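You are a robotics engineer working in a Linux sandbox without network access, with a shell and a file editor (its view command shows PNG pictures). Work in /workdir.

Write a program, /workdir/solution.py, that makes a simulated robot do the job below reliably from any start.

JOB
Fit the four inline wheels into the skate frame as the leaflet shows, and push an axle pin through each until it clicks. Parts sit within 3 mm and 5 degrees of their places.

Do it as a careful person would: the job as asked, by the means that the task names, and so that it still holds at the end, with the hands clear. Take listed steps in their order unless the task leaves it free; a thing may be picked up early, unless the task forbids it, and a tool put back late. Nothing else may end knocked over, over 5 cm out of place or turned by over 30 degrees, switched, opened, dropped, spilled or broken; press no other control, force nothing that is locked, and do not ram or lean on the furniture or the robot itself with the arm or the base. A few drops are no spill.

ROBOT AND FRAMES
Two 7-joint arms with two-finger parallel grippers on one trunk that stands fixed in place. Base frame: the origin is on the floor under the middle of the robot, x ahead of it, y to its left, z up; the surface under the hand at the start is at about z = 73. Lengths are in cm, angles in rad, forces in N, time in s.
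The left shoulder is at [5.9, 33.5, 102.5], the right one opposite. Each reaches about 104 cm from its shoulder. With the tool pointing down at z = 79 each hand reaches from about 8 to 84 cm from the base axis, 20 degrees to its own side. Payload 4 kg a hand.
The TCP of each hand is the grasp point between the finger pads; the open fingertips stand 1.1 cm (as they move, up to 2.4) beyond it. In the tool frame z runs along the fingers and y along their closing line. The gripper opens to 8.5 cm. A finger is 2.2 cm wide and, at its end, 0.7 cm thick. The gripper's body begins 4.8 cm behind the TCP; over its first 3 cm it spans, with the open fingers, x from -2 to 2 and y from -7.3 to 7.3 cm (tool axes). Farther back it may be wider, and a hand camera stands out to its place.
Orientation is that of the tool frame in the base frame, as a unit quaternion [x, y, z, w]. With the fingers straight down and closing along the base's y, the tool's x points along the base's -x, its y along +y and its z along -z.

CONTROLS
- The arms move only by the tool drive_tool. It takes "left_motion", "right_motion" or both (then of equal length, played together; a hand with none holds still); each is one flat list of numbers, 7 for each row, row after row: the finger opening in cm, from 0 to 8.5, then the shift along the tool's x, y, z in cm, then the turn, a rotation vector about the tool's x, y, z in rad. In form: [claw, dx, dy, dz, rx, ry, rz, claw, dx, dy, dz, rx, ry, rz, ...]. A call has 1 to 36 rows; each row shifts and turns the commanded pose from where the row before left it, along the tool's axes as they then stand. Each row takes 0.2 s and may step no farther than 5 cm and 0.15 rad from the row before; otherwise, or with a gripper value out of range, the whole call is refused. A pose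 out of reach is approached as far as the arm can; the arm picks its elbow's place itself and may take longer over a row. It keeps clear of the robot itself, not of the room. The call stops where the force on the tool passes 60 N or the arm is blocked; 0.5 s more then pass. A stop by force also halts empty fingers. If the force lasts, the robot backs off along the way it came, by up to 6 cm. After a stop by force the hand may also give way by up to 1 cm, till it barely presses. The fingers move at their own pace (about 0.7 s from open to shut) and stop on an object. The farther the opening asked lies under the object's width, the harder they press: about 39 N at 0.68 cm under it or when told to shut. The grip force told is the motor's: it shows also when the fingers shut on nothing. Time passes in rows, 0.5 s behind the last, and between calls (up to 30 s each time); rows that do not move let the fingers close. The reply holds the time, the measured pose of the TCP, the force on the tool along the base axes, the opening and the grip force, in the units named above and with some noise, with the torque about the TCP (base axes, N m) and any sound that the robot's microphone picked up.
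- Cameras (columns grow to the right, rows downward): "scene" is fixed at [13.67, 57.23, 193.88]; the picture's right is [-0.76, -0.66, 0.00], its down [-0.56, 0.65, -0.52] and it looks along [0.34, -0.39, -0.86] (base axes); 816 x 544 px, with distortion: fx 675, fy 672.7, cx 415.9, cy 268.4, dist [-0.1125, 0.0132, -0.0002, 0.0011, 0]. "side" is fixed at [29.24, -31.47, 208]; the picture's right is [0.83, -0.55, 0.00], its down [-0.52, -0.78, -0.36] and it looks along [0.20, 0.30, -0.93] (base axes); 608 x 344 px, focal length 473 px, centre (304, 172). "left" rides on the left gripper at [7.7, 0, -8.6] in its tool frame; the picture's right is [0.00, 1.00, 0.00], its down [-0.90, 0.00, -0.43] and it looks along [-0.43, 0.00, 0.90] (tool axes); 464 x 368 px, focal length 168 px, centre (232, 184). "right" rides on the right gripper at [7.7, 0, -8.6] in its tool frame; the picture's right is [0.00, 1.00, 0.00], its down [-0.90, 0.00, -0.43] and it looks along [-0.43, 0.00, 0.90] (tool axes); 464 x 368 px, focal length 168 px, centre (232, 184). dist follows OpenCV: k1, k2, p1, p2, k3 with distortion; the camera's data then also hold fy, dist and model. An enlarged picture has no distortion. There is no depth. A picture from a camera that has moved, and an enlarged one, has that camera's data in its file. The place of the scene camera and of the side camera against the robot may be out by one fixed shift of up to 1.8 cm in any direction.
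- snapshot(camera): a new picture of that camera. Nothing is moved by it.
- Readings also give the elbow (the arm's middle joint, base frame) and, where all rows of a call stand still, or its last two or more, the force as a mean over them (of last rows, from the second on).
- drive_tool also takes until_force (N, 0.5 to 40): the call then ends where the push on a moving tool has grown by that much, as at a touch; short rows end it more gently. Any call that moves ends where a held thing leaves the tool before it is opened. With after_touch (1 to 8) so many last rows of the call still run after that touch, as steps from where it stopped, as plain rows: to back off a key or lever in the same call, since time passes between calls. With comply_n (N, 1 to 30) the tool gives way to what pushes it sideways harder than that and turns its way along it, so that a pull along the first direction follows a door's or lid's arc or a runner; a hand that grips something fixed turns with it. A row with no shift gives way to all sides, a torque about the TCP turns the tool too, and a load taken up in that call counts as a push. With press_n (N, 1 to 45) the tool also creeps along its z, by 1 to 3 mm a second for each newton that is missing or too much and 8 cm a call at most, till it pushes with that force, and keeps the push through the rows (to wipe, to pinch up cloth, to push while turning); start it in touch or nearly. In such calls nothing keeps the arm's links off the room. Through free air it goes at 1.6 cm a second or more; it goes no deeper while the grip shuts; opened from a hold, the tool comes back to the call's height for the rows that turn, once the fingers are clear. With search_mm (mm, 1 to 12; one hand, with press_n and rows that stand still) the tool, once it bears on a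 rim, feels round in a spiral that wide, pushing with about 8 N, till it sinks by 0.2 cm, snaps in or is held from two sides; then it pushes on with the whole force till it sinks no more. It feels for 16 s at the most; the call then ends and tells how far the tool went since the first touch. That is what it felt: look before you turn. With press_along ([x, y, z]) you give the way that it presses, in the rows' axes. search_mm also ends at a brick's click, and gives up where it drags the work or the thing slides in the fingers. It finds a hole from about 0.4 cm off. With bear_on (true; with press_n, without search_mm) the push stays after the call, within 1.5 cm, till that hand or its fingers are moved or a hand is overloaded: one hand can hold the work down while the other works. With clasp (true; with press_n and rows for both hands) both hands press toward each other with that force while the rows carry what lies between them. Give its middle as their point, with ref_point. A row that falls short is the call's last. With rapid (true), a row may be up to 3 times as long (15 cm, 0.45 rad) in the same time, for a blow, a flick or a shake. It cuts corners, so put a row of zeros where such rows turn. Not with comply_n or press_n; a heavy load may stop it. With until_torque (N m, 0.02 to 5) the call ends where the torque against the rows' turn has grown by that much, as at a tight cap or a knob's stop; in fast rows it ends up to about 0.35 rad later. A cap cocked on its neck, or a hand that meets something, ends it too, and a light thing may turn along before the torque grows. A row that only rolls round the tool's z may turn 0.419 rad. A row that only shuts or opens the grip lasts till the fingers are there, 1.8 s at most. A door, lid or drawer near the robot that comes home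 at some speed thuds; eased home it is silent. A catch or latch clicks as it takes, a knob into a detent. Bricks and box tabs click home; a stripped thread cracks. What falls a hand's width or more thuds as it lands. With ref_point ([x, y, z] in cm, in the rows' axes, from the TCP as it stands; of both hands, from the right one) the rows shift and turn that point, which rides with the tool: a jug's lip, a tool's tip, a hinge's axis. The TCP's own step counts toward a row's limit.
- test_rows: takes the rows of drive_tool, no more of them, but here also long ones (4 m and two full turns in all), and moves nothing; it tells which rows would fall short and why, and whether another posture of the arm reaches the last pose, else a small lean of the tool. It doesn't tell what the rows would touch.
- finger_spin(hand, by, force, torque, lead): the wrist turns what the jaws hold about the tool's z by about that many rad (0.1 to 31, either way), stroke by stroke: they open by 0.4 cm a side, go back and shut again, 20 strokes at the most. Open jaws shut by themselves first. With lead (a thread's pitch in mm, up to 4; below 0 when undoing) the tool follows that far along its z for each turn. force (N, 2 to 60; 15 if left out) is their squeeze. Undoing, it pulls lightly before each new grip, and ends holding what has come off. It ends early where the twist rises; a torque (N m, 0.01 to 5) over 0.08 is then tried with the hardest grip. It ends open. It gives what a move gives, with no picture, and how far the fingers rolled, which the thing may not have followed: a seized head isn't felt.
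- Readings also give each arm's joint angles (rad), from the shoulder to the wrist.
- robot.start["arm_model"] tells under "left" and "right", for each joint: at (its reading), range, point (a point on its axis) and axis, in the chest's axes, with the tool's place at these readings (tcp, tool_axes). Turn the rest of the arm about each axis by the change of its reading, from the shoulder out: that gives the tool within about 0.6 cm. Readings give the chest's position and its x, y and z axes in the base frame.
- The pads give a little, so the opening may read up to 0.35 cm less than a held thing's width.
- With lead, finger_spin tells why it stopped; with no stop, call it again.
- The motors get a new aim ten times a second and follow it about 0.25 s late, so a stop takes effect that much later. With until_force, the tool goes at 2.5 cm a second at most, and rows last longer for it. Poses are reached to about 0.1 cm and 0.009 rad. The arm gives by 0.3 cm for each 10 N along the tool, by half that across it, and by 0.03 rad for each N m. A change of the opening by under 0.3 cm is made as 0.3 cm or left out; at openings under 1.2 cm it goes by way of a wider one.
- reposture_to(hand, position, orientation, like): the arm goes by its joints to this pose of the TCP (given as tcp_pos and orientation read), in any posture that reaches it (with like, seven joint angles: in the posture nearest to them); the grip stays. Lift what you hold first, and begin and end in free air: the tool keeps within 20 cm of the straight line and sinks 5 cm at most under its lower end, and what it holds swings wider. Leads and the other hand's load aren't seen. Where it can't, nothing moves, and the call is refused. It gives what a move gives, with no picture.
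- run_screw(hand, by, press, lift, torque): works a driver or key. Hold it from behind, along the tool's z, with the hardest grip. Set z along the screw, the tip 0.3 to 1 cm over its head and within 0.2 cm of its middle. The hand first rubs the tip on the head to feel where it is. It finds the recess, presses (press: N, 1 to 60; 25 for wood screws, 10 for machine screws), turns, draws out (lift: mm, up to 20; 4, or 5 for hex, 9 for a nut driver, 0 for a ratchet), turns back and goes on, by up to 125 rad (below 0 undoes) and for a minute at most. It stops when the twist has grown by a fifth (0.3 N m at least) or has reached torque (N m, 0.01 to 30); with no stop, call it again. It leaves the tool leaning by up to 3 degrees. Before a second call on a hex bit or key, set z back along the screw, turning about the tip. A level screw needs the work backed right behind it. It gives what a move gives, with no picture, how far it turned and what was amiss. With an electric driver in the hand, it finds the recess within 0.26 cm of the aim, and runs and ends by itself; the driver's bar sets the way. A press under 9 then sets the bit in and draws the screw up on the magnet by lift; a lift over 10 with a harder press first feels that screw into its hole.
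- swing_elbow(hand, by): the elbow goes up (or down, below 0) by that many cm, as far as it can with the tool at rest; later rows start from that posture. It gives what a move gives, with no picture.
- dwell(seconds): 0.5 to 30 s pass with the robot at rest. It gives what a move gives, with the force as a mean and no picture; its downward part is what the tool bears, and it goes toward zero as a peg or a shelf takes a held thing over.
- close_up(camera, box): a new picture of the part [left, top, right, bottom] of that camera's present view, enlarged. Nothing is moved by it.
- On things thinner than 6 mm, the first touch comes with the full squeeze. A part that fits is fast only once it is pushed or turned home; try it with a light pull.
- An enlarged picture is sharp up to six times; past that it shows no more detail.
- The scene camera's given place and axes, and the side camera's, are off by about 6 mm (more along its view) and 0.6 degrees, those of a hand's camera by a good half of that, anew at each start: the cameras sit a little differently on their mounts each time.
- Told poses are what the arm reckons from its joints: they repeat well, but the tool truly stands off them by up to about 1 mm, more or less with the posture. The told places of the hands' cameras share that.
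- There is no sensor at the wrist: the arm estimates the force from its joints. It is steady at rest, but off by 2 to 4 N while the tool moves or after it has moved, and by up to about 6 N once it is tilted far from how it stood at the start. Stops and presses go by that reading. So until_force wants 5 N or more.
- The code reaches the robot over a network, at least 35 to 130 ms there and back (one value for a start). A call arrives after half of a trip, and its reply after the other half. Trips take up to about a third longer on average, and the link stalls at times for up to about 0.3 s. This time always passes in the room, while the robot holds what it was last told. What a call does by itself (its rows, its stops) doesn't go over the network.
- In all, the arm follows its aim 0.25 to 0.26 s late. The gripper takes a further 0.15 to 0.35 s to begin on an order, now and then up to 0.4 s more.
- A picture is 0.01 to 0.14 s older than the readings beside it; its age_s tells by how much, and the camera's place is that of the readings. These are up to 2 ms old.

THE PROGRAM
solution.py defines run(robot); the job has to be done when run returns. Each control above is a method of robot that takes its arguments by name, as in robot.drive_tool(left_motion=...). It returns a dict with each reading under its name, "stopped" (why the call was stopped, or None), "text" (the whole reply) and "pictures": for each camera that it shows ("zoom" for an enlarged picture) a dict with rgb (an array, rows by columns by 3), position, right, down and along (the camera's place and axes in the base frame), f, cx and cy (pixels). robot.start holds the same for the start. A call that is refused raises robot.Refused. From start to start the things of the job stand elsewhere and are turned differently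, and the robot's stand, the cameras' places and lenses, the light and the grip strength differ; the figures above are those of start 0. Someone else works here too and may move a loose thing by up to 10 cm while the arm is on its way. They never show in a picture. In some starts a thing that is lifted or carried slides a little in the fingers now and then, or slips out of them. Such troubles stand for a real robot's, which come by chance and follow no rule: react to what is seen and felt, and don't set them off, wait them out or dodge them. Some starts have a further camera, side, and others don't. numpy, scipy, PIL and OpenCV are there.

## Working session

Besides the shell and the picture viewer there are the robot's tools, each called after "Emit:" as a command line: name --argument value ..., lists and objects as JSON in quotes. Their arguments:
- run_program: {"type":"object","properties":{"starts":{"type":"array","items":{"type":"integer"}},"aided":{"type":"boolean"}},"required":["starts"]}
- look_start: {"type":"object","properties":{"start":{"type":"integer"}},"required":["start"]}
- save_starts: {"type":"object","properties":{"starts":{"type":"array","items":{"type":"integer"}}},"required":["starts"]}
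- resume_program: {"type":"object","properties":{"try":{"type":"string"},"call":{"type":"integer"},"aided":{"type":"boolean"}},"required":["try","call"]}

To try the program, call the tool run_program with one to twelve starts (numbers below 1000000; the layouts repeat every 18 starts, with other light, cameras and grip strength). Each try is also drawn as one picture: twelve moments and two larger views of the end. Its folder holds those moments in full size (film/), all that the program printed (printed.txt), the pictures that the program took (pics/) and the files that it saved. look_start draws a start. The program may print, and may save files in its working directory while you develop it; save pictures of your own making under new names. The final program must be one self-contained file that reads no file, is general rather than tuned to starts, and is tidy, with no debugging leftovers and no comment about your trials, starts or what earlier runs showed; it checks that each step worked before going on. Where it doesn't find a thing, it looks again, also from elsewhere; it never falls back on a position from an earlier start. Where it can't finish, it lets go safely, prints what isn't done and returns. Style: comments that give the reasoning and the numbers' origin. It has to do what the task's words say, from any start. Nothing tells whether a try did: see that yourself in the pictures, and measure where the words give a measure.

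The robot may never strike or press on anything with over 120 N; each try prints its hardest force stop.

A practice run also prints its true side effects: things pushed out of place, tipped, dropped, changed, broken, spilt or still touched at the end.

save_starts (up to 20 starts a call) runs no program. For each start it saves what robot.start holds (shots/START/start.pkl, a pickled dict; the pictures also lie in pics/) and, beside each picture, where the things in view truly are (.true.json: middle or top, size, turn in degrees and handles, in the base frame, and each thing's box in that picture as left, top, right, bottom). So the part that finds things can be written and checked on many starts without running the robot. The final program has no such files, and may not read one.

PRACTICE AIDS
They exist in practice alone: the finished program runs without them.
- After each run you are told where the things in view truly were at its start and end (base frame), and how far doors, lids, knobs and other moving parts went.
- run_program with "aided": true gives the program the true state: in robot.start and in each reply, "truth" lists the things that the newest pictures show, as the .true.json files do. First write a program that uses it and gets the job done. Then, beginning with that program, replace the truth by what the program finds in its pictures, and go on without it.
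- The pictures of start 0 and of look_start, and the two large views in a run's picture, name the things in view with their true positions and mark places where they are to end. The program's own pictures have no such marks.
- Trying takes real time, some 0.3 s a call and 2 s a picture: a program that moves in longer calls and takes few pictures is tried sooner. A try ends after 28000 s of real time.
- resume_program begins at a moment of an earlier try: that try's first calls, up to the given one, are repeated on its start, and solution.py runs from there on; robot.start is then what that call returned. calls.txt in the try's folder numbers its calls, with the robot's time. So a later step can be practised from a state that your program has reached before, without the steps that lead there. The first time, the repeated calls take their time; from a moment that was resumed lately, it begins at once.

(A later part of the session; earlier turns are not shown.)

```bash
cd /workdir && ls && wc -l src/* && cat build.sh && cat src/1_base.py src/2_vision.py
```

```text
ba.py
ba2.py
build.sh
col.py
collect.py
data
dev.py
dl.py
exp1.py
fg.py
fg2.py
fg3.py
fg4.py
geo.py
ld.py
lf.py
lf2.py
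lib0.py
mont.py
old
pics
reach.py
rp.py
runs
shots
solution.py
src
start0
summ.py
t_cal.py
t_label.py
t_shape.py
t_shape2.py
tf.py
tv.py
v
  192 src/1_base.py
  175 src/2_vision.py
  187 src/3_finders.py
  154 src/4_arm.py
  468 src/5_job.py
 1176 total
#!/bin/bash
# ./build.sh            clean program
# ./build.sh dev [exp.py]   with the recorder (and an experiment's overrides)
cd /workdir
cat src/1_base.py src/2_vision.py src/3_finders.py src/4_arm.py src/5_job.py > solution.py
[ -n "$2" ] && { echo; echo; cat "$2"; } >> solution.py
[ "$1" = dev ] && cat dev.py >> solution.py
python3 -c "import ast;ast.parse(open('solution.py').read())" && wc -l solution.py
"""Fit four inline wheels into a skate frame and click an axle pin through each.

As the leaflet shows, the orange wheels go into the two end slots, the teal ones between them,
and then the four pins go in from one side. The pins lock from the wall that bears the size label.

Everything is found in pictures: first roughly by colour, then exactly by fitting the outline of
the part's known shape. Each thing is looked at again just before it is touched, since it may have
been moved or have slid in the fingers. Lengths are in cm, angles in rad, forces in N.
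"""
import itertools

import cv2
import numpy as np
from scipy import ndimage
from scipy.spatial.transform import Rotation as Rot

# The parts' sizes, measured in calibrated pictures.
TABLE = 73.0
HOLE_Z = 80.6                  # height of the frame's axle holes
SLOTS = (-11.25, -3.75, 3.75, 11.25)     # the holes' places along the frame
WALL = 1.65                    # from the frame's middle plane to a wall's outer face
WALL_TOP = 1.1                 # above the holes
WHEEL_RADIUS, WHEEL_WIDTH = 3.5, 2.4
WHEEL_Z = 77.4                 # middle of a wheel that stands in its holder
HEAD_WIDTH, HEAD_LENGTH = 1.6, 1.3       # a pin's head, with the button on its end
SHAFT_LENGTH = 3.4
PIN_Z = 75.3                   # axis of a pin that lies on its rest

# The arm's lengths, from robot.start["arm_model"].
UPPER_ARM, FOREARM, WRIST_TO_TCP = 42.1, 31.4, 30.95
FULL_SPAN = UPPER_ARM + FOREARM
OPEN = 8.5
CLEAR_Z = 88.0                 # with the TCP this high, the fingertips pass 1.5 cm over the fitted wheels
BARE_X, BARE_Y = 110, 141      # the size of a 1 cm map of the table, from x = 0 and about y = 0

UP = np.array([0.0, 0.0, 1.0])


class Trouble(Exception):
    """A step did not work out; the message says what was seen or felt."""


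class OutOfReach(Trouble):
    """No way of holding the hand gets it there."""


# ---------------------------------------------------------------- geometry

def unit(v):
    return v / np.linalg.norm(v)


def distance(a, b):
    return np.linalg.norm(np.subtract(a, b), axis=-1)


def wrap(angle):
    return (angle + np.pi) % (2 * np.pi) - np.pi


def heading(yaw):
    return np.array([np.cos(yaw), np.sin(yaw), 0.0])


def turn(rotvec):
    return Rot.from_rotvec(rotvec).as_matrix()


def part_axes(yaw, rise=0.0):
    """Axes whose x points along the yaw and rises by the given angle."""
    return Rot.from_euler("ZY", [yaw, -rise]).as_matrix()


def tool_axes(yaw, pitch=0.0, roll=0.0):
    """Fingers down with the tool's -x (the side away from the camera) along the yaw.

    Pitch swings the fingers toward the yaw about their closing line; roll turns about the yaw's line.
    """
    return Rot.from_euler("ZXY", [yaw, roll, -pitch]).as_matrix() @ np.diag([-1.0, 1.0, -1.0])


class Pose:
    """A place p and axes R (as columns) in the base frame."""

    def __init__(self, p, R):
        self.p, self.R = np.array(p, float), R

    def world(self, points):
        return self.p + np.asarray(points) @ self.R.T

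    def local(self, points):
        return (np.asarray(points) - self.p) @ self.R

    def carry(self, other):
        """The pose of something that is given in this pose's axes."""
        return Pose(self.world(other.p), self.R @ other.R)

    def relative(self, other):
        return Pose(self.local(other.p), self.R.T @ other.R)

    def shifted(self, by):
        return Pose(self.p + by, self.R)

    def at_height(self, z):
        return Pose([*self.p[:2], z], self.R)

    @property
    def yaw(self):
        return np.arctan2(self.R[1, 0], self.R[0, 0])

    @property
    def rise(self):
        return np.arcsin(np.clip(self.R[2, 0], -1, 1))

    def lean_and_yaw(self):
        """Splits a tool's orientation into its lean off the vertical and the yaw of tool_axes."""
        lean = np.cross(-UP, self.R[:, 2]) / np.sinc(np.arccos(np.clip(-self.R[2, 2], -1, 1)) / np.pi)
        front = turn(-lean) @ -self.R[:, 0]
        return lean, np.arctan2(front[1], front[0])


BASE = Pose(np.zeros(3), np.eye(3))


def holding(R, held, place):
    """The tool pose with axes R that brings the point `held` (tool axes) to `place`."""
    return Pose(place - R @ held, R)


def between(a, b, spin, step, step_turn):
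    """Tool poses along the straight line from a to b, the yaw changing by `spin` on the way."""
    (lean, yaw), (last_lean, _) = a.lean_and_yaw(), b.lean_and_yaw()
    count = int(max(distance(a.p, b.p) / step, (abs(spin) + distance(lean, last_lean)) / step_turn)) + 1
    return [Pose(a.p + s * (b.p - a.p), turn(lean + s * (last_lean - lean)) @ tool_axes(yaw + s * spin))
            for s in np.arange(1, count + 1) / count]


def box(xs, ys, zs):
    return np.array(list(itertools.product(xs, ys, zs)), float)


def lathe(profile):
    """Points on the surface that a profile of (x, radius) pairs sweeps about the x axis."""
    angles = np.linspace(0, 2 * np.pi, 40, endpoint=False)
    return np.array([[x, r * np.cos(a), r * np.sin(a)] for x, r in profile for a in angles])


# Each shape has its axis along x. A pin's origin is where its head meets its shaft. The frame's
# origin is midway between its holes, with x along it and y toward the side that takes the pins.
WHEEL = lathe((1.2 * np.sin(a), 2.2 + 1.3 * np.cos(a)) for a in np.linspace(-np.pi / 2, np.pi / 2, 13))
HEAD = lathe([(0, 0.76), (-0.04, 0.8), (-1.08, 0.8), (-1.2, 0.68)])
SHAFT = lathe([(0, 0.4), (2.9, 0.4), (3.45, 0.14)])
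RING = lathe([(0, 0.85)])[:, [1, 0, 2]]                      # the black ring round an axle hole
PLATE = box((-12, 12), (-4.5, 4.5), (-7.3, -6.8))            # the frame's blue foot
CHANNEL = box((-14.8, 14.8), (-WALL, WALL), (-5.0, WHEEL_RADIUS))    # its walls, with the wheels in
# The leaflet on its stand: y runs along its foot, z up its face, which leans back by SHEET_LEAN.
SHEET, SHEET_LEAN = box((0, 6), (-21, 21), (0, 30.2)), 0.5


def fingertip(opening):
    """How far the fingertips stand beyond the TCP: they swing on 5.75 cm links, from 1.1 cm when open."""
    return np.sqrt(5.749 ** 2 - (opening / 2 - 0.57) ** 2) - 3.3


def pad(opening, side):
    """A finger pad in tool axes: 2.2 wide, 3.75 long and 0.65 thick, its tip's corners rounded by 0.5."""
    tip = fingertip(opening)
    face = [(k * (0.6 + 0.5 * np.cos(a)), tip - 0.5 + 0.5 * np.sin(a))
            for k in (-1, 1) for a in np.linspace(0, np.pi / 2, 8)]
    face += [(-1.1, tip - 3.75), (1.1, tip - 3.75)]
    return np.array([[x, side * (opening / 2 + y), z] for x, z in face for y in (0, 0.65)])




def gripper(opening):
    """Convex solids in tool axes that cover the pads, the fingers behind them, their links and the palm."""
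    half, tip = opening / 2, fingertip(opening)
    solids = [box((-2, 2), (-4, 4), (-7.8, -5.4))]
    for side in (-1, 1):
        solids += [pad(opening, side),
                   box((-1.3, 1.3), (side * (half + 0.6), side * (half + 1.9)), (tip - 1.4, tip - 4)),
                   np.r_[box((-1.7, 1.7), (side * (half + 0.2), side * (half + 1.7)), [tip - 3.7]),
                         box((-1.9, 1.9), (side * min(half + 0.2, 1.8), side * (half / 2 + 4)), [-6.5])]]
    return solids


# Balls (x, y, z, radius in tool axes) that cover the knuckles, the gripper's body, the camera and the wrist.
HAND_BALLS = np.array([[0, -5.5, -6.5, 2.2], [0, 5.5, -6.5, 2.2], [0, 0, -10, 4.5], [-5.5, 0, -12, 3.2],
                       [8.3, 0, -10, 3], [6, 0, -18, 5], [0, 0, -24, 5]])


# ---------------------------------------------------------------- pictures

# Where a hand camera nominally sits, in tool axes; its own axes are right, down and along.
MOUNT = Pose([7.69, 0.0, -8.6], np.array([[0, 1, 0], [-0.9028, 0, -0.4301], [-0.4301, 0, 0.9028]]).T)
HAND_PICTURE, HAND_FOCUS = np.array([464, 368]), 168.0
# Ranges of hue in degrees and of saturation, once the table's wood is balanced to WOOD. Wood and
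# orange share a hue and differ by saturation (about 0.4 against 0.8).
COLOURS = {"blue": (212, 245, 0.2, 1), "teal": (150, 200, 0.35, 1), "orange": (12, 34, 0.64, 1),
           "red": (-20, 12, 0.45, 1), "wood": (22, 48, 0.2, 0.64)}
WOOD = np.array([175.0, 147.0, 108.0])


def sample(image, uv):
    """Reads an image at pixel places (any shape, ending in 2); pixel centres lie at halves."""
    values = cv2.remap(image, np.float32(uv - 0.5).reshape(-1, uv.shape[-2], 2), None,
                       cv2.INTER_LINEAR, borderMode=cv2.BORDER_REPLICATE)
    return values.reshape(uv.shape[:-1] + image.shape[2:])


class View:
    """A picture, free of distortion, with the camera that took it and the solids known to be in its way."""

    def __init__(self, picture, pose=None, gains=1.0, blinds=()):
        rgb = np.float32(picture["rgb"] * gains)
        self.f, self.centre = picture["f"], np.array([picture["cx"], picture["cy"]])
        if "dist" in picture:
            lens, square = (np.array([[self.f, 0, picture["cx"]], [0, fy, picture["cy"]], [0, 0, 1]])
                            for fy in (picture["fy"], self.f))
            rgb = cv2.undistort(rgb, lens, np.array(picture["dist"]), None, square)
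        self.rgb = cv2.GaussianBlur(rgb, (0, 0), 0.6)
        self.size = np.array(rgb.shape[1::-1])
        self.pose = pose or Pose(picture["position"], np.array([picture[k] for k in ("right", "down", "along")]).T)
        self.blinds, self.masks = list(blinds), {}

    def project(self, points):
        d = self.pose.local(points)
        return self.centre + self.f * d[..., :2] / np.maximum(d[..., 2:], 1.0)

    def on_level(self, uv, z):
        rays = np.c_[(uv - self.centre) / self.f, np.ones(len(uv))] @ self.pose.R.T
        return self.pose.p + rays * ((z - self.pose.p[2]) / np.minimum(rays[:, 2:], -0.05))

    def inside(self, uv):
        return ((uv > 3) & (uv < self.size - 3)).all(-1)

    def mask(self, colour):
        if colour not in self.masks:
            low, high, least, most = COLOURS[colour]
            hue, saturation, value = cv2.split(cv2.cvtColor(self.rgb, cv2.COLOR_RGB2HSV))
            self.masks[colour] = np.float32(((hue - low) % 360 < high - low) & (value > 25)
                                            & (saturation > least) & (saturation <= most))
        return self.masks[colour]

    def shadow(self, solids):
        """The pixels that convex solids cover, with a margin of 3 pixels."""
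        covered = np.zeros(self.size[::-1], np.float32)
        for points in solids:
            cv2.fillConvexPoly(covered, cv2.convexHull(np.int32(self.project(points))), 1)
        return cv2.dilate(covered, np.ones((7, 7)))

    def sees(self, points, past=()):
        """Which points are neither behind the hand nor behind the given solids."""
        return sample(self.shadow([*self.blinds, *past]), self.project(points)) < 0.5

    def share(self, colour, points, past=()):
        """The share of those points that can be seen at which the picture has that colour."""
        uv = self.project(points)
        values = sample(self.mask(colour), uv)[self.inside(uv) & self.sees(points, past)]
        return values.sum() / max(len(values), 1)

    def patches(self, colour, z, leaflet):
        """Patches of a colour, laid onto the level z, as (points, area in cm2), the largest first.

        The leaflet's print and the pads' reflections show the same colours and are left out.
        """
        mask = self.mask(colour) * (1 - self.shadow([*self.blinds, leaflet.world(SHEET)]))
        bridge = 1 + int(0.3 * self.f / (self.pose.p[2] - z))        # a highlight splits a patch by 0.3 cm
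        labels = cv2.connectedComponents(cv2.dilate(np.uint8(mask), np.ones((bridge, bridge))))[1] * (mask > 0)
        found = []
        for k, area in enumerate(ndimage.find_objects(labels), 1):
            uv = np.argwhere(labels[area] == k)[:, ::-1] + [area[1].start + 0.5, area[0].start + 0.5]
            points = self.on_level(uv, z)
            depth = self.pose.local(points)[:, 2]
            if len(uv) > 5 and np.hypot(*points.mean(0)[:2]) < 100:       # farther off is the room, not the work
                found.append((points, (depth ** 3).sum() / self.f ** 2 / (self.pose.p[2] - z)))
        return sorted(found, key=lambda patch: -patch[1])


def white_balance(picture):
    """Gains that take the table's wood, the bulk of what lies ahead of the hands, to a standard colour."""
    view = View(picture)
    uv = view.project(box(np.arange(48, 78), np.arange(-40, 41), [TABLE]))
    wood = sample(view.rgb, uv)[view.inside(uv) & (sample(view.mask("wood"), uv) > 0.9)]
    return WOOD / np.median(wood, axis=0) if len(wood) > 100 else 1.0


def outline(uv, count):
    """Evenly spaced spots on the convex hull of uv: a function that picks them, and outward normals."""
    first = cv2.convexHull(np.float32(uv), returnPoints=False)[:, 0]
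    second = np.roll(first, -1)
    side = uv[second] - uv[first]
    length = np.linalg.norm(side, axis=1) + 1e-9
    spots = (np.arange(count) + 0.5) / count * length.sum()
    k = np.searchsorted(np.cumsum(length), spots)
    share = ((np.cumsum(length)[k] - spots) / length[k])[:, None]
    return (lambda p: p[first[k]] * share + p[second[k]] * (1 - share)), side[k, ::-1] * [1, -1] / length[k, None]


def find_edges(view, uv, normals, colour, reach, fringe):
    """How far along each normal the best edge lies, and whether there is one.

    A colour's edge must have that colour `fringe` pixels inside and not outside (a glossy rim looks
    grey); a "dark" edge brightens outward; any other name takes any edge.
    """
    t = np.arange(-reach - fringe, reach + fringe + 0.1, 0.5)
    line = uv[:, None] + t[:, None] * normals[:, None]
    aside = normals[:, None, ::-1] * [1, -1]
    profile = sum(sample(view.rgb, line + k * aside) for k in (-1, 0, 1)) / 3
    slope = 2 * ndimage.gaussian_filter1d(profile, 1.2, axis=1, order=1, mode="nearest")
    strength = np.maximum(slope.mean(2), 0) if colour == "dark" else np.sqrt((slope ** 2).mean(2))
    score = strength * np.exp(-0.5 * (t / (reach + 1)) ** 2)
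    if colour in COLOURS:
        within = sample(view.mask(colour), line)
        if colour == "blue":        # glare and screws rob the foot of its colour; there the wood outside it will do
            within -= sample(view.mask("wood"), line)
        score *= np.roll(within, 2 * fringe, 1) - np.roll(within, -2 * fringe, 1) > 0.5
    score *= (strength >= np.roll(strength, 1, 1)) & (strength > np.roll(strength, -1, 1)) & (abs(t) <= reach)
    k = np.clip(score.argmax(1), 1, len(t) - 2)
    a, b, c = (strength[np.arange(len(k)), k + j] for j in (-1, 0, 1))
    # A slope under 2.5 grey levels a pixel is grain.
    return t[k] + 0.25 * (a - c) / np.minimum(a - 2 * b + c, -1e-9), score.max(1) > 2.5


def fit(views, solids, start, spread, capture):
    """Moves convex solids until their outlines lie on the pictures' edges.

    solids(view, x) lists, for the parameters x, each solid's points, its colour, the number of spots
    to use and a test for spots that can be seen (None for all). `spread` is the doubt about `start`.
    Edges are sought within `capture` cm at first and ever closer. Returns x and, for each solid, how
    many spots found their edge and how many could be seen.
    """
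    start, spread = np.array(start, float), np.array(spread, float)
    x = start.copy()
    for reach_cm in [*np.geomspace(capture, 0.06, 7), 0.06]:
        slopes, errors, widths, counts = [], [], [], []
        for view in views:
            variants = [solids(view, x + nudge) for nudge in [0 * x, *np.diag(spread * 1e-3)]]
            for (points, colour, count, shown), *nudged in zip(*variants):
                pick, normals = outline(view.project(points), count)
                uv = view.project(pick(points))
                use = view.inside(uv) & (shown(pick(points)) if shown else True)
                scale = view.f / distance(points.mean(0), view.pose.p)
                reach = np.ceil(max(2.5, reach_cm * scale))
                offset, found = find_edges(view, uv, normals, colour, reach, max(3, round(0.12 * scale)))
                found &= use
                slopes.append(np.array([((view.project(pick(other[0])) - uv) * normals).sum(1)[found]
                                        for other in nudged]).T * 1e3)
                errors.append(offset[found])
                widths.append(np.full(found.sum(), reach / 3))
                counts.append([(abs(offset[found]) < max(1.5, 0.06 * scale)).sum(), use.sum()])
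        slope, error, width = map(np.concatenate, (slopes, errors, widths))
        step = np.zeros(len(x))
        for _ in range(8):      # least squares, reweighted so that stray edges count for little
            weighted = slope.T * 2 / (width ** 2 + (error - slope @ step) ** 2)
            step = np.linalg.solve(weighted @ slope + np.eye(len(x)), weighted @ error + (start - x) / spread)
        x += step * spread
    return x, np.array(counts)


def support(counts, least=40):
    """The share of an outline that found its edge; fewer than `least` spots prove little."""
    hits, seen = counts.sum(0)
    return hits / max(seen, least)
```

```bash
cd /workdir && cat src/3_finders.py
```

```text
# ---------------------------------------------------------------- finding things

def calibrate(pictures, opening):
    """A hand camera's true place in tool axes, from the outlines of the hand's own pads, and its support.

    The told place is off by some 3 mm, more than a pin's tip forgives.
    """
    def mount(x):
        return Pose(MOUNT.world(x[:3]), MOUNT.R @ turn(x[3:]))

    def solids(view, x):
        def against_room(points):       # elsewhere a pad lies against the finger's own links
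            across, _, along = mount(x).world(MOUNT.local(points)).T
            return (along > fingertip(opening) - 1) | ((across < -1) & (along > fingertip(opening) - 3.5))
        return [(MOUNT.world(mount(x).local(pad(opening, side))), "dark", 120, against_room) for side in (-1, 1)]

    x, counts = fit([View(p, MOUNT) for p in pictures], solids, np.zeros(6), [0.3] * 3 + [0.006] * 3, 0.8)
    return mount(x), support(counts)


def find_leaflet(views):
    """The pose that best has paper just inside the sheet's rim and table just outside it, and its score."""
    across, up = np.linspace(-20, 20, 15), np.linspace(1, 29, 15)
    inner = np.r_[box([0], across, [1]), box([0], (-20, 20), up)]
    outer = np.r_[box([-1.3], across, [-0.7]), box([0], (-23, 23), up / 2)]     # higher up there is floor behind it
    papers = []
    for view in views:      # paper is bright and a quarter bluer than wood; what is hidden counts for nothing
        red, green, blue = cv2.split(view.rgb / WOOD)
        paper = np.float32(((blue > 1.25 * red) & (green > 0.7)) - 0.5) * (1 - view.shadow(view.blinds))
        papers.append(cv2.GaussianBlur(np.pad(paper[1:-1, 1:-1], 1), (0, 0), 1.5))

    def best(xs, ys, yaws):
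        feet, axes = box(xs, ys, [TABLE]), [part_axes(yaw, -SHEET_LEAN) for yaw in yaws]
        scores = np.array([sum(sign * sample(paper, view.project(feet[:, None] + rim @ R.T)).mean(1)
                               for view, paper in zip(views, papers) for sign, rim in ((1, inner), (-1, outer)))
                           for R in axes])
        i, j = np.unravel_index(scores.argmax(), scores.shape)
        return Pose(feet[j], axes[i]), scores.max()

    rough, _ = best(np.arange(65, 110, 1.0), np.arange(-36, 37, 2.0), np.arange(-0.66, 0.67, 0.06))
    fine = np.linspace(-1, 1, 9)
    return best(rough.p[0] + 1.5 * fine, rough.p[1] + 3 * fine, rough.yaw + 0.08 * fine)


def fit_frame(view, guess, capture, open_holes=()):
    """Fits the blue foot and, in a slanting view, the rings on the near wall. Returns (pose, support).

    The foot's long sides would also fit a frame that has slid lengthwise, so its ends are judged apart,
    or the rings where the ends are hidden.
    """
    _, aside, above = guess.local(view.pose.p)
    holes = open_holes if abs(aside) - WALL > 0.3 * above else ()

    def solids(view, x):
        frame = Pose(x[:3], part_axes(x[3]))

        def shown(points, at_ends):
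            return view.sees(points, [frame.world(CHANNEL)]) & ((abs(frame.local(points)[:, 0]) > 11.99) == at_ends)
        return ([(frame.world(PLATE), "blue", 240, lambda points: shown(points, False)),
                 (frame.world(PLATE), "blue", 400, lambda points: shown(points, True))]
                + [(frame.world(RING + [hole, np.sign(aside) * WALL, 0]), "dark", 32, view.sees) for hole in holes])

    x, counts = fit([view], solids, [*guess.p[:2], HOLE_Z, guess.yaw], [1, 1, 0.05, 0.1], capture)
    frame = Pose(x[:3], part_axes(x[3]))
    lengthwise = counts[1:2] if counts[1, 1] >= 10 else counts[1:]
    along = np.arange(-11.7, 12, 0.6)
    foot = view.share("wood", frame.world(box(along, np.arange(-4.2, 4.3, 0.4), PLATE[-1:, 2])), [frame.world(CHANNEL)])
    mouth = view.share("wood", frame.world(box(along, (-0.8, 0, 0.8), [WALL_TOP])))
    global DBG; DBG = counts, foot, mouth
    return frame, min(support(counts[:1], 15), support(lengthwise, 5)) * (foot < 0.1 and mouth < 0.6)


def find_frame(view, leaflet):
    """The frame, up to a half turn, or None.

    A blue patch may be only a strip of the foot, so each of its corners is tried as the foot's corner.
    """
    fits = []
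    for points, area in view.patches("blue", TABLE + 0.8, leaflet)[:3]:
        middle, (length, width), angle = cv2.minAreaRect(np.float32(points[:, :2]))
        yaw = np.radians(angle) + (width > length) * np.pi / 2
        spare = (np.ptp(PLATE, axis=0)[:2] - sorted((length, width), reverse=True)) / 2
        if area > 15 and spare.min() > -2:
            patch = Pose([*middle, HOLE_Z], part_axes(yaw))
            fits += [fit_frame(view, Pose(patch.world(corner), patch.R), 1.2)
                     for corner in box(*((-s, s) if s > 0.7 else (0,) for s in spare), [0])]
    frame, share = max(fits, key=lambda found: found[1], default=(None, 0))
    return frame if share > 0.62 else None


def label_contrast(view, frame):
    """How much more fine print the +y wall shows at its middle, where the size label is, than beside it."""
    along, z = np.meshgrid(np.arange(-3.4, 3.41, 0.05), np.arange(-0.3, 0.31, 0.05) - 2.8)
    wall = frame.world(np.stack([along, np.full_like(z, WALL), z], -1))
    grey = np.log(sample(view.rgb, view.project(wall)).mean(2) + 5)
    fine = ndimage.gaussian_filter(grey, 1) - ndimage.gaussian_filter(grey, (1, 6))
    return fine[abs(along) < 1.2].std() / (fine[abs(along) > 1.6].std() + 0.002)


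def fit_part(view, base, guess, looks, spread, capture):
    """Fits a round part whose pose is given in the axes of `base`. Returns (pose, counts).

    looks(pose) lists its solids as fit wants them; `spread` is the doubt about its x, y, z, yaw and rise.
    """
    def pose(x):
        return Pose(x[:3], guess.R @ part_axes(*x[3:]))

    x, counts = fit([view], lambda _, x: looks(base.carry(pose(x))), [*guess.p, 0, 0], spread, capture)
    return pose(x), counts


def fit_wheel(view, colour, base, guess, spread, capture, shown=None):
    wheel, counts = fit_part(view, base, guess, lambda pose: [(pose.world(WHEEL), colour, 160, shown)], spread, capture)
    return wheel, support(counts)


def fit_pin(view, base, guess, spread, capture):
    """Only the head counts toward the support: the bright shaft's edges come and go with the light."""
    def looks(pin):
        return [(pin.world(HEAD), "red", 90, None),
                (pin.world(SHAFT), "any", 60, lambda points: view.sees(points, [pin.world(HEAD)]))]

    pin, counts = fit_part(view, base, guess, looks, spread, capture)
    return pin, support(counts[:1])


def fit_ring(view, frame, hole, pin):
    """The middle of a hole's black ring, seen past the pin before it, and its support."""
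    def solids(view, x):
        return [(frame.world(RING + x), "dark", 60, lambda points: view.sees(points, [pin.world(SHAFT)]))]

    x, counts = fit([view], solids, [hole, WALL, 0], [0.3, 0.07, 0.1], 0.35)
    return frame.world(x), support(counts, 25)


def find_wheels(view, colour, leaflet):
    """The wheels of a colour that stand in their holders."""
    wheels = []
    for points, area in view.patches(colour, WHEEL_Z, leaflet):
        if not 6 < area < 80:
            continue
        hull = cv2.convexHull(np.float32(view.project(points)))
        moments = cv2.moments(hull)
        middle = view.on_level(np.array([[moments["m10"], moments["m01"]]]) / moments["m00"], WHEEL_Z)[0]

        def overlap(wheel):
            shape = cv2.convexHull(np.float32(view.project(wheel.world(WHEEL))))
            common = cv2.intersectConvexConvex(hull, shape)[0]
            return common / (moments["m00"] + cv2.contourArea(shape) - common)

        guess = max((Pose(middle, part_axes(yaw)) for yaw in np.arange(0, np.pi, 0.1)), key=overlap)
        wheel, share = fit_wheel(view, colour, BASE, guess, [1, 1, 0.05, 0.1, 0.01], 0.8, view.sees)
        if share > 0.55:
            wheels.append(wheel)
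    return wheels


def shaft_yaw(view, head):
    """The way in which a shaft leaves a head: bare steel has more blue in it than board or wood beside it."""
    yaws = np.arange(0, 2 * np.pi, 0.04)
    strip = box(np.arange(1.6, 3.5, 0.1), np.arange(-0.7, 0.71, 0.1), [0])
    blue = sample(view.rgb[..., 2].copy(), view.project(np.array([head + strip @ part_axes(yaw).T for yaw in yaws])))
    blue = blue.reshape(len(yaws), -1, 15)
    ridge = blue[..., 4:11].mean(2) - np.maximum(blue[..., :3].mean(2), blue[..., -3:].mean(2))
    return yaws[ndimage.gaussian_filter1d(np.percentile(ridge, 30, axis=1), 1.5, mode="wrap").argmax()]


def find_heads(view, leaflet):
    """Where red patches of a pin head's size lie, apart from the red rings in the wheels' hubs."""
    wheels = [points.mean(0) for colour in ("orange", "teal")
              for points, area in view.patches(colour, PIN_Z, leaflet) if area > 6]
    heads = [points.mean(0) for points, area in view.patches("red", PIN_Z, leaflet) if 0.7 < area < 6]
    return [head for head in heads if all(distance(head, wheel) > 4.5 for wheel in wheels)]


def find_pins(view, leaflet):
    """The pins that lie on their rests."""
    pins = []
    for head in find_heads(view, leaflet):
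        yaw = shaft_yaw(view, head)
        guess = Pose(head + 0.6 * heading(yaw), part_axes(yaw))
        pin, share = fit_pin(view, BASE, guess, [0.5, 0.5, 0.05, 0.05, 0.01], 0.4)
        if share > 0.5:
            pins.append(pin)
    return pins
```

```bash
cd /workdir && cat src/4_arm.py
```

```text
# ---------------------------------------------------------------- one arm

class Arm:
    """An arm with its hand camera. Rows shift the commanded pose, so that pose is kept as `aim`."""

    def __init__(self, robot, name):
        self.robot, self.name = robot, name
        model = robot.start["arm_model"][name]
        self.shoulder = np.add(robot.start["chest position"], model["point"][1])
        self.side = np.sign(self.shoulder[1])
        self.sense = np.sign(np.dot(model["axis"][6], np.array(model["tool_axes"])[:, 2]))
        self.mount, self.gains, self.sounds = MOUNT, 1.0, ""
        self.load = None        # the outline of what the fingers hold, in tool axes
        self.read(robot.start)
        self.aim, self.claw = self.pose, OPEN

    def read(self, reply):
        own = {key.split("_", 1)[-1]: value for key, value in reply.items() if key.startswith(self.name + "_")}
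        self.pose = Pose(own["tcp_pos"], Rot.from_quat(own["orientation"]).as_matrix())
        self.opening = own["opening"]
        self.twist = np.pi - self.sense * own["joint angles"][6]
        self.sounds += str(reply.get("heard", ""))
        return reply

    def posture(self, pose):
        """With the elbow up: the span from shoulder to wrist, and the last joint's twist, from 0 to 2 pi."""
        wrist = pose.world([0, 0, -WRIST_TO_TCP]) - self.shoulder
        span, line = np.linalg.norm(wrist), unit(wrist)
        along = min((span ** 2 + UPPER_ARM ** 2 - FOREARM ** 2) / (2 * span), UPPER_ARM)
        elbow = along * line + np.sqrt(UPPER_ARM ** 2 - along ** 2) * unit(UP - line * line[2])
        x, y, _ = (wrist - elbow) @ pose.R
        return span, np.arctan2(-y, -x) % (2 * np.pi)

    def windings(self, goals):
        """Ways round from goal to goal, as lists of yaw changes, those that spare the last joint first.

        That joint stops 3.05 rad from its middle; a swing of the elbow can add some 0.8 rad.
        """
        ways = [(0.0, self.twist + wrap(self.posture(self.aim)[1] - self.twist), [])]
        for a, b in zip([self.aim, *goals], goals):
            short = wrap(b.lean_and_yaw()[1] - a.lean_and_yaw()[1])
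            change = short + wrap(self.posture(b)[1] - self.posture(a)[1] - short)
            laps = (0, -2 * np.pi, 2 * np.pi) if min(a.p[2], b.p[2]) > CLEAR_Z - 0.5 else (0,)
            ways = [(cost + abs(short + lap) + 20 * max(0, abs(twist + change + lap - np.pi) - 2.9),
                     twist + change + lap, spins + [short + lap])
                    for cost, twist, spins in ways for lap in laps if abs(twist + change + lap - np.pi) < 3.9]
        return [spins for _, _, spins in sorted(ways)]

    def path(self, goals, spins, step, step_turn):
        return [pose for a, b, spin in zip([self.aim, *goals], goals, spins)
                for pose in between(a, b, spin, step, step_turn)]

    def rows(self, poses, claws=None):
        flat = []
        for a, b, claw in zip([self.aim, *poses], poses, claws or itertools.repeat(self.claw)):
            flat += [claw, *a.local(b.p), *Rot.from_matrix(a.R.T @ b.R).as_rotvec()]
        return {f"{self.name}_motion": [float(value) for value in flat]}

    def plan(self, goals):
        """The yaw changes with which the arm reaches all the goals in turn, or None."""
        for spins in self.windings(goals)[:2]:
            reply = self.robot.test_rows(**self.rows(self.path(goals, spins, 15, 0.5)))
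            if f"{self.name} hand would fall short" not in reply:
                return spins
        return None

    def drive(self, poses, claws=None, **options):
        """Plays poses as rows. Returns why the move ended early, or None."""
        for k in range(0, len(poses), 36):
            batch = poses[k:k + 36]
            stopped = self.read(self.robot.drive_tool(**self.rows(batch, claws), **options))["stopped"]
            self.aim = self.pose if stopped else batch[-1]
            if stopped:
                return stopped
        return None

    def follow(self, goals, spins, step=3.0):
        """Moves through free air and comes to rest, so that a picture fits the readings."""
        path = self.path(goals, spins, step, 0.13)
        stopped = self.drive(path + path[-1:] * 2)
        if stopped or distance(self.pose.p, goals[-1].p) > 0.7:
            self.aim = self.pose
            raise Trouble(f"the {self.name} hand did not arrive: {stopped or 'it fell short'}")

    def spin_to(self, goal):
        return wrap(goal.lean_and_yaw()[1] - self.aim.lean_and_yaw()[1])

    def move(self, goal, step=2.0):
        """A short, straight move."""
        self.follow([goal], [self.spin_to(goal)], step)

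    def settle(self, goal):
        """A short move, made again from the measured pose while that is a millimetre or a degree off."""
        for _ in range(3):
            self.move(goal, 1.0)
            if distance(self.pose.p, goal.p) < 0.1 and Rot.from_matrix(self.pose.R.T @ goal.R).magnitude() < 0.017:
                return
            self.aim = self.pose

    def creep(self, goal, force):
        """A slow, straight move that ends at a touch. Returns how far short of the goal it ended."""
        path = between(self.aim, goal, self.spin_to(goal), 0.35, 0.02)
        self.drive(path + path[-1:], until_force=force)
        return distance(self.pose.p, goal.p)

    def grip(self, opening):
        self.claw = opening
        self.drive([self.aim] * 2)

    def rise(self):
        """Goes straight up till the fingers and their load clear all the parts."""
        height = CLEAR_Z + (0 if self.load is None else max(0, self.load[:, 2].max() - 2.4))
        if self.aim.p[2] < height - 0.3:
            self.move(self.aim.at_height(height))

    def travel(self, place, pitch=0.0, yaw=None):
        """Goes to a place high over the table; without a yaw, in the one that leaves the wrist as it is."""
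        self.rise()
        goals = [Pose(place, tool_axes(a, pitch)) for a in (np.arange(0, 6.2, 0.3) if yaw is None else [yaw])]
        goal = min(goals, key=lambda pose: abs(self.posture(pose)[1] - np.clip(self.twist, 0.6, 5.7)))
        spins = self.plan([goal])
        if spins is None:
            raise Trouble(f"the {self.name} hand cannot get to {np.round(place)}")
        self.follow([goal], spins)

    def park(self):
        """Beside the trunk, out of the other arm's way."""
        place = np.array([35, 50 * self.side, 102])
        if distance(self.aim.p, place) > 2:
            self.travel(place)

    def picture(self, points=None):
        """A picture of the hand camera, enlarged round the given points, up to the six times that stay sharp."""
        if points is None:
            return self.robot.snapshot(camera=self.name)["pictures"][self.name]
        d = self.pose.carry(self.mount).local(points)
        uv = (HAND_PICTURE / 2 + HAND_FOCUS * d[:, :2] / np.maximum(d[:, 2:], 1)).clip(0, HAND_PICTURE)
        size = HAND_PICTURE * np.clip(((np.ptp(uv, axis=0) + 20) / HAND_PICTURE).max(), 1 / 6, 0.95)
        corner = np.clip((uv.min(0) + uv.max(0) - size) / 2, 0, HAND_PICTURE - size)
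        reply = self.robot.close_up(camera=self.name, box=[float(value) for value in (*corner, *(corner + size))])
        return reply["pictures"]["zoom"]

    def look(self, points=None):
        picture = self.picture(points)
        blinds = gripper(self.opening) + ([] if self.load is None else [self.load])
        return View(picture, self.pose.carry(self.mount), self.gains, [self.pose.world(solid) for solid in blinds])

    def calibrate(self):
        """Returns whether the pads stood out well against what lies behind them."""
        pictures = [self.picture(self.pose.world(pad(self.opening, side))) for side in (-1, 1)]
        self.mount, share = calibrate(pictures, self.opening)
        return share > 0.8
```

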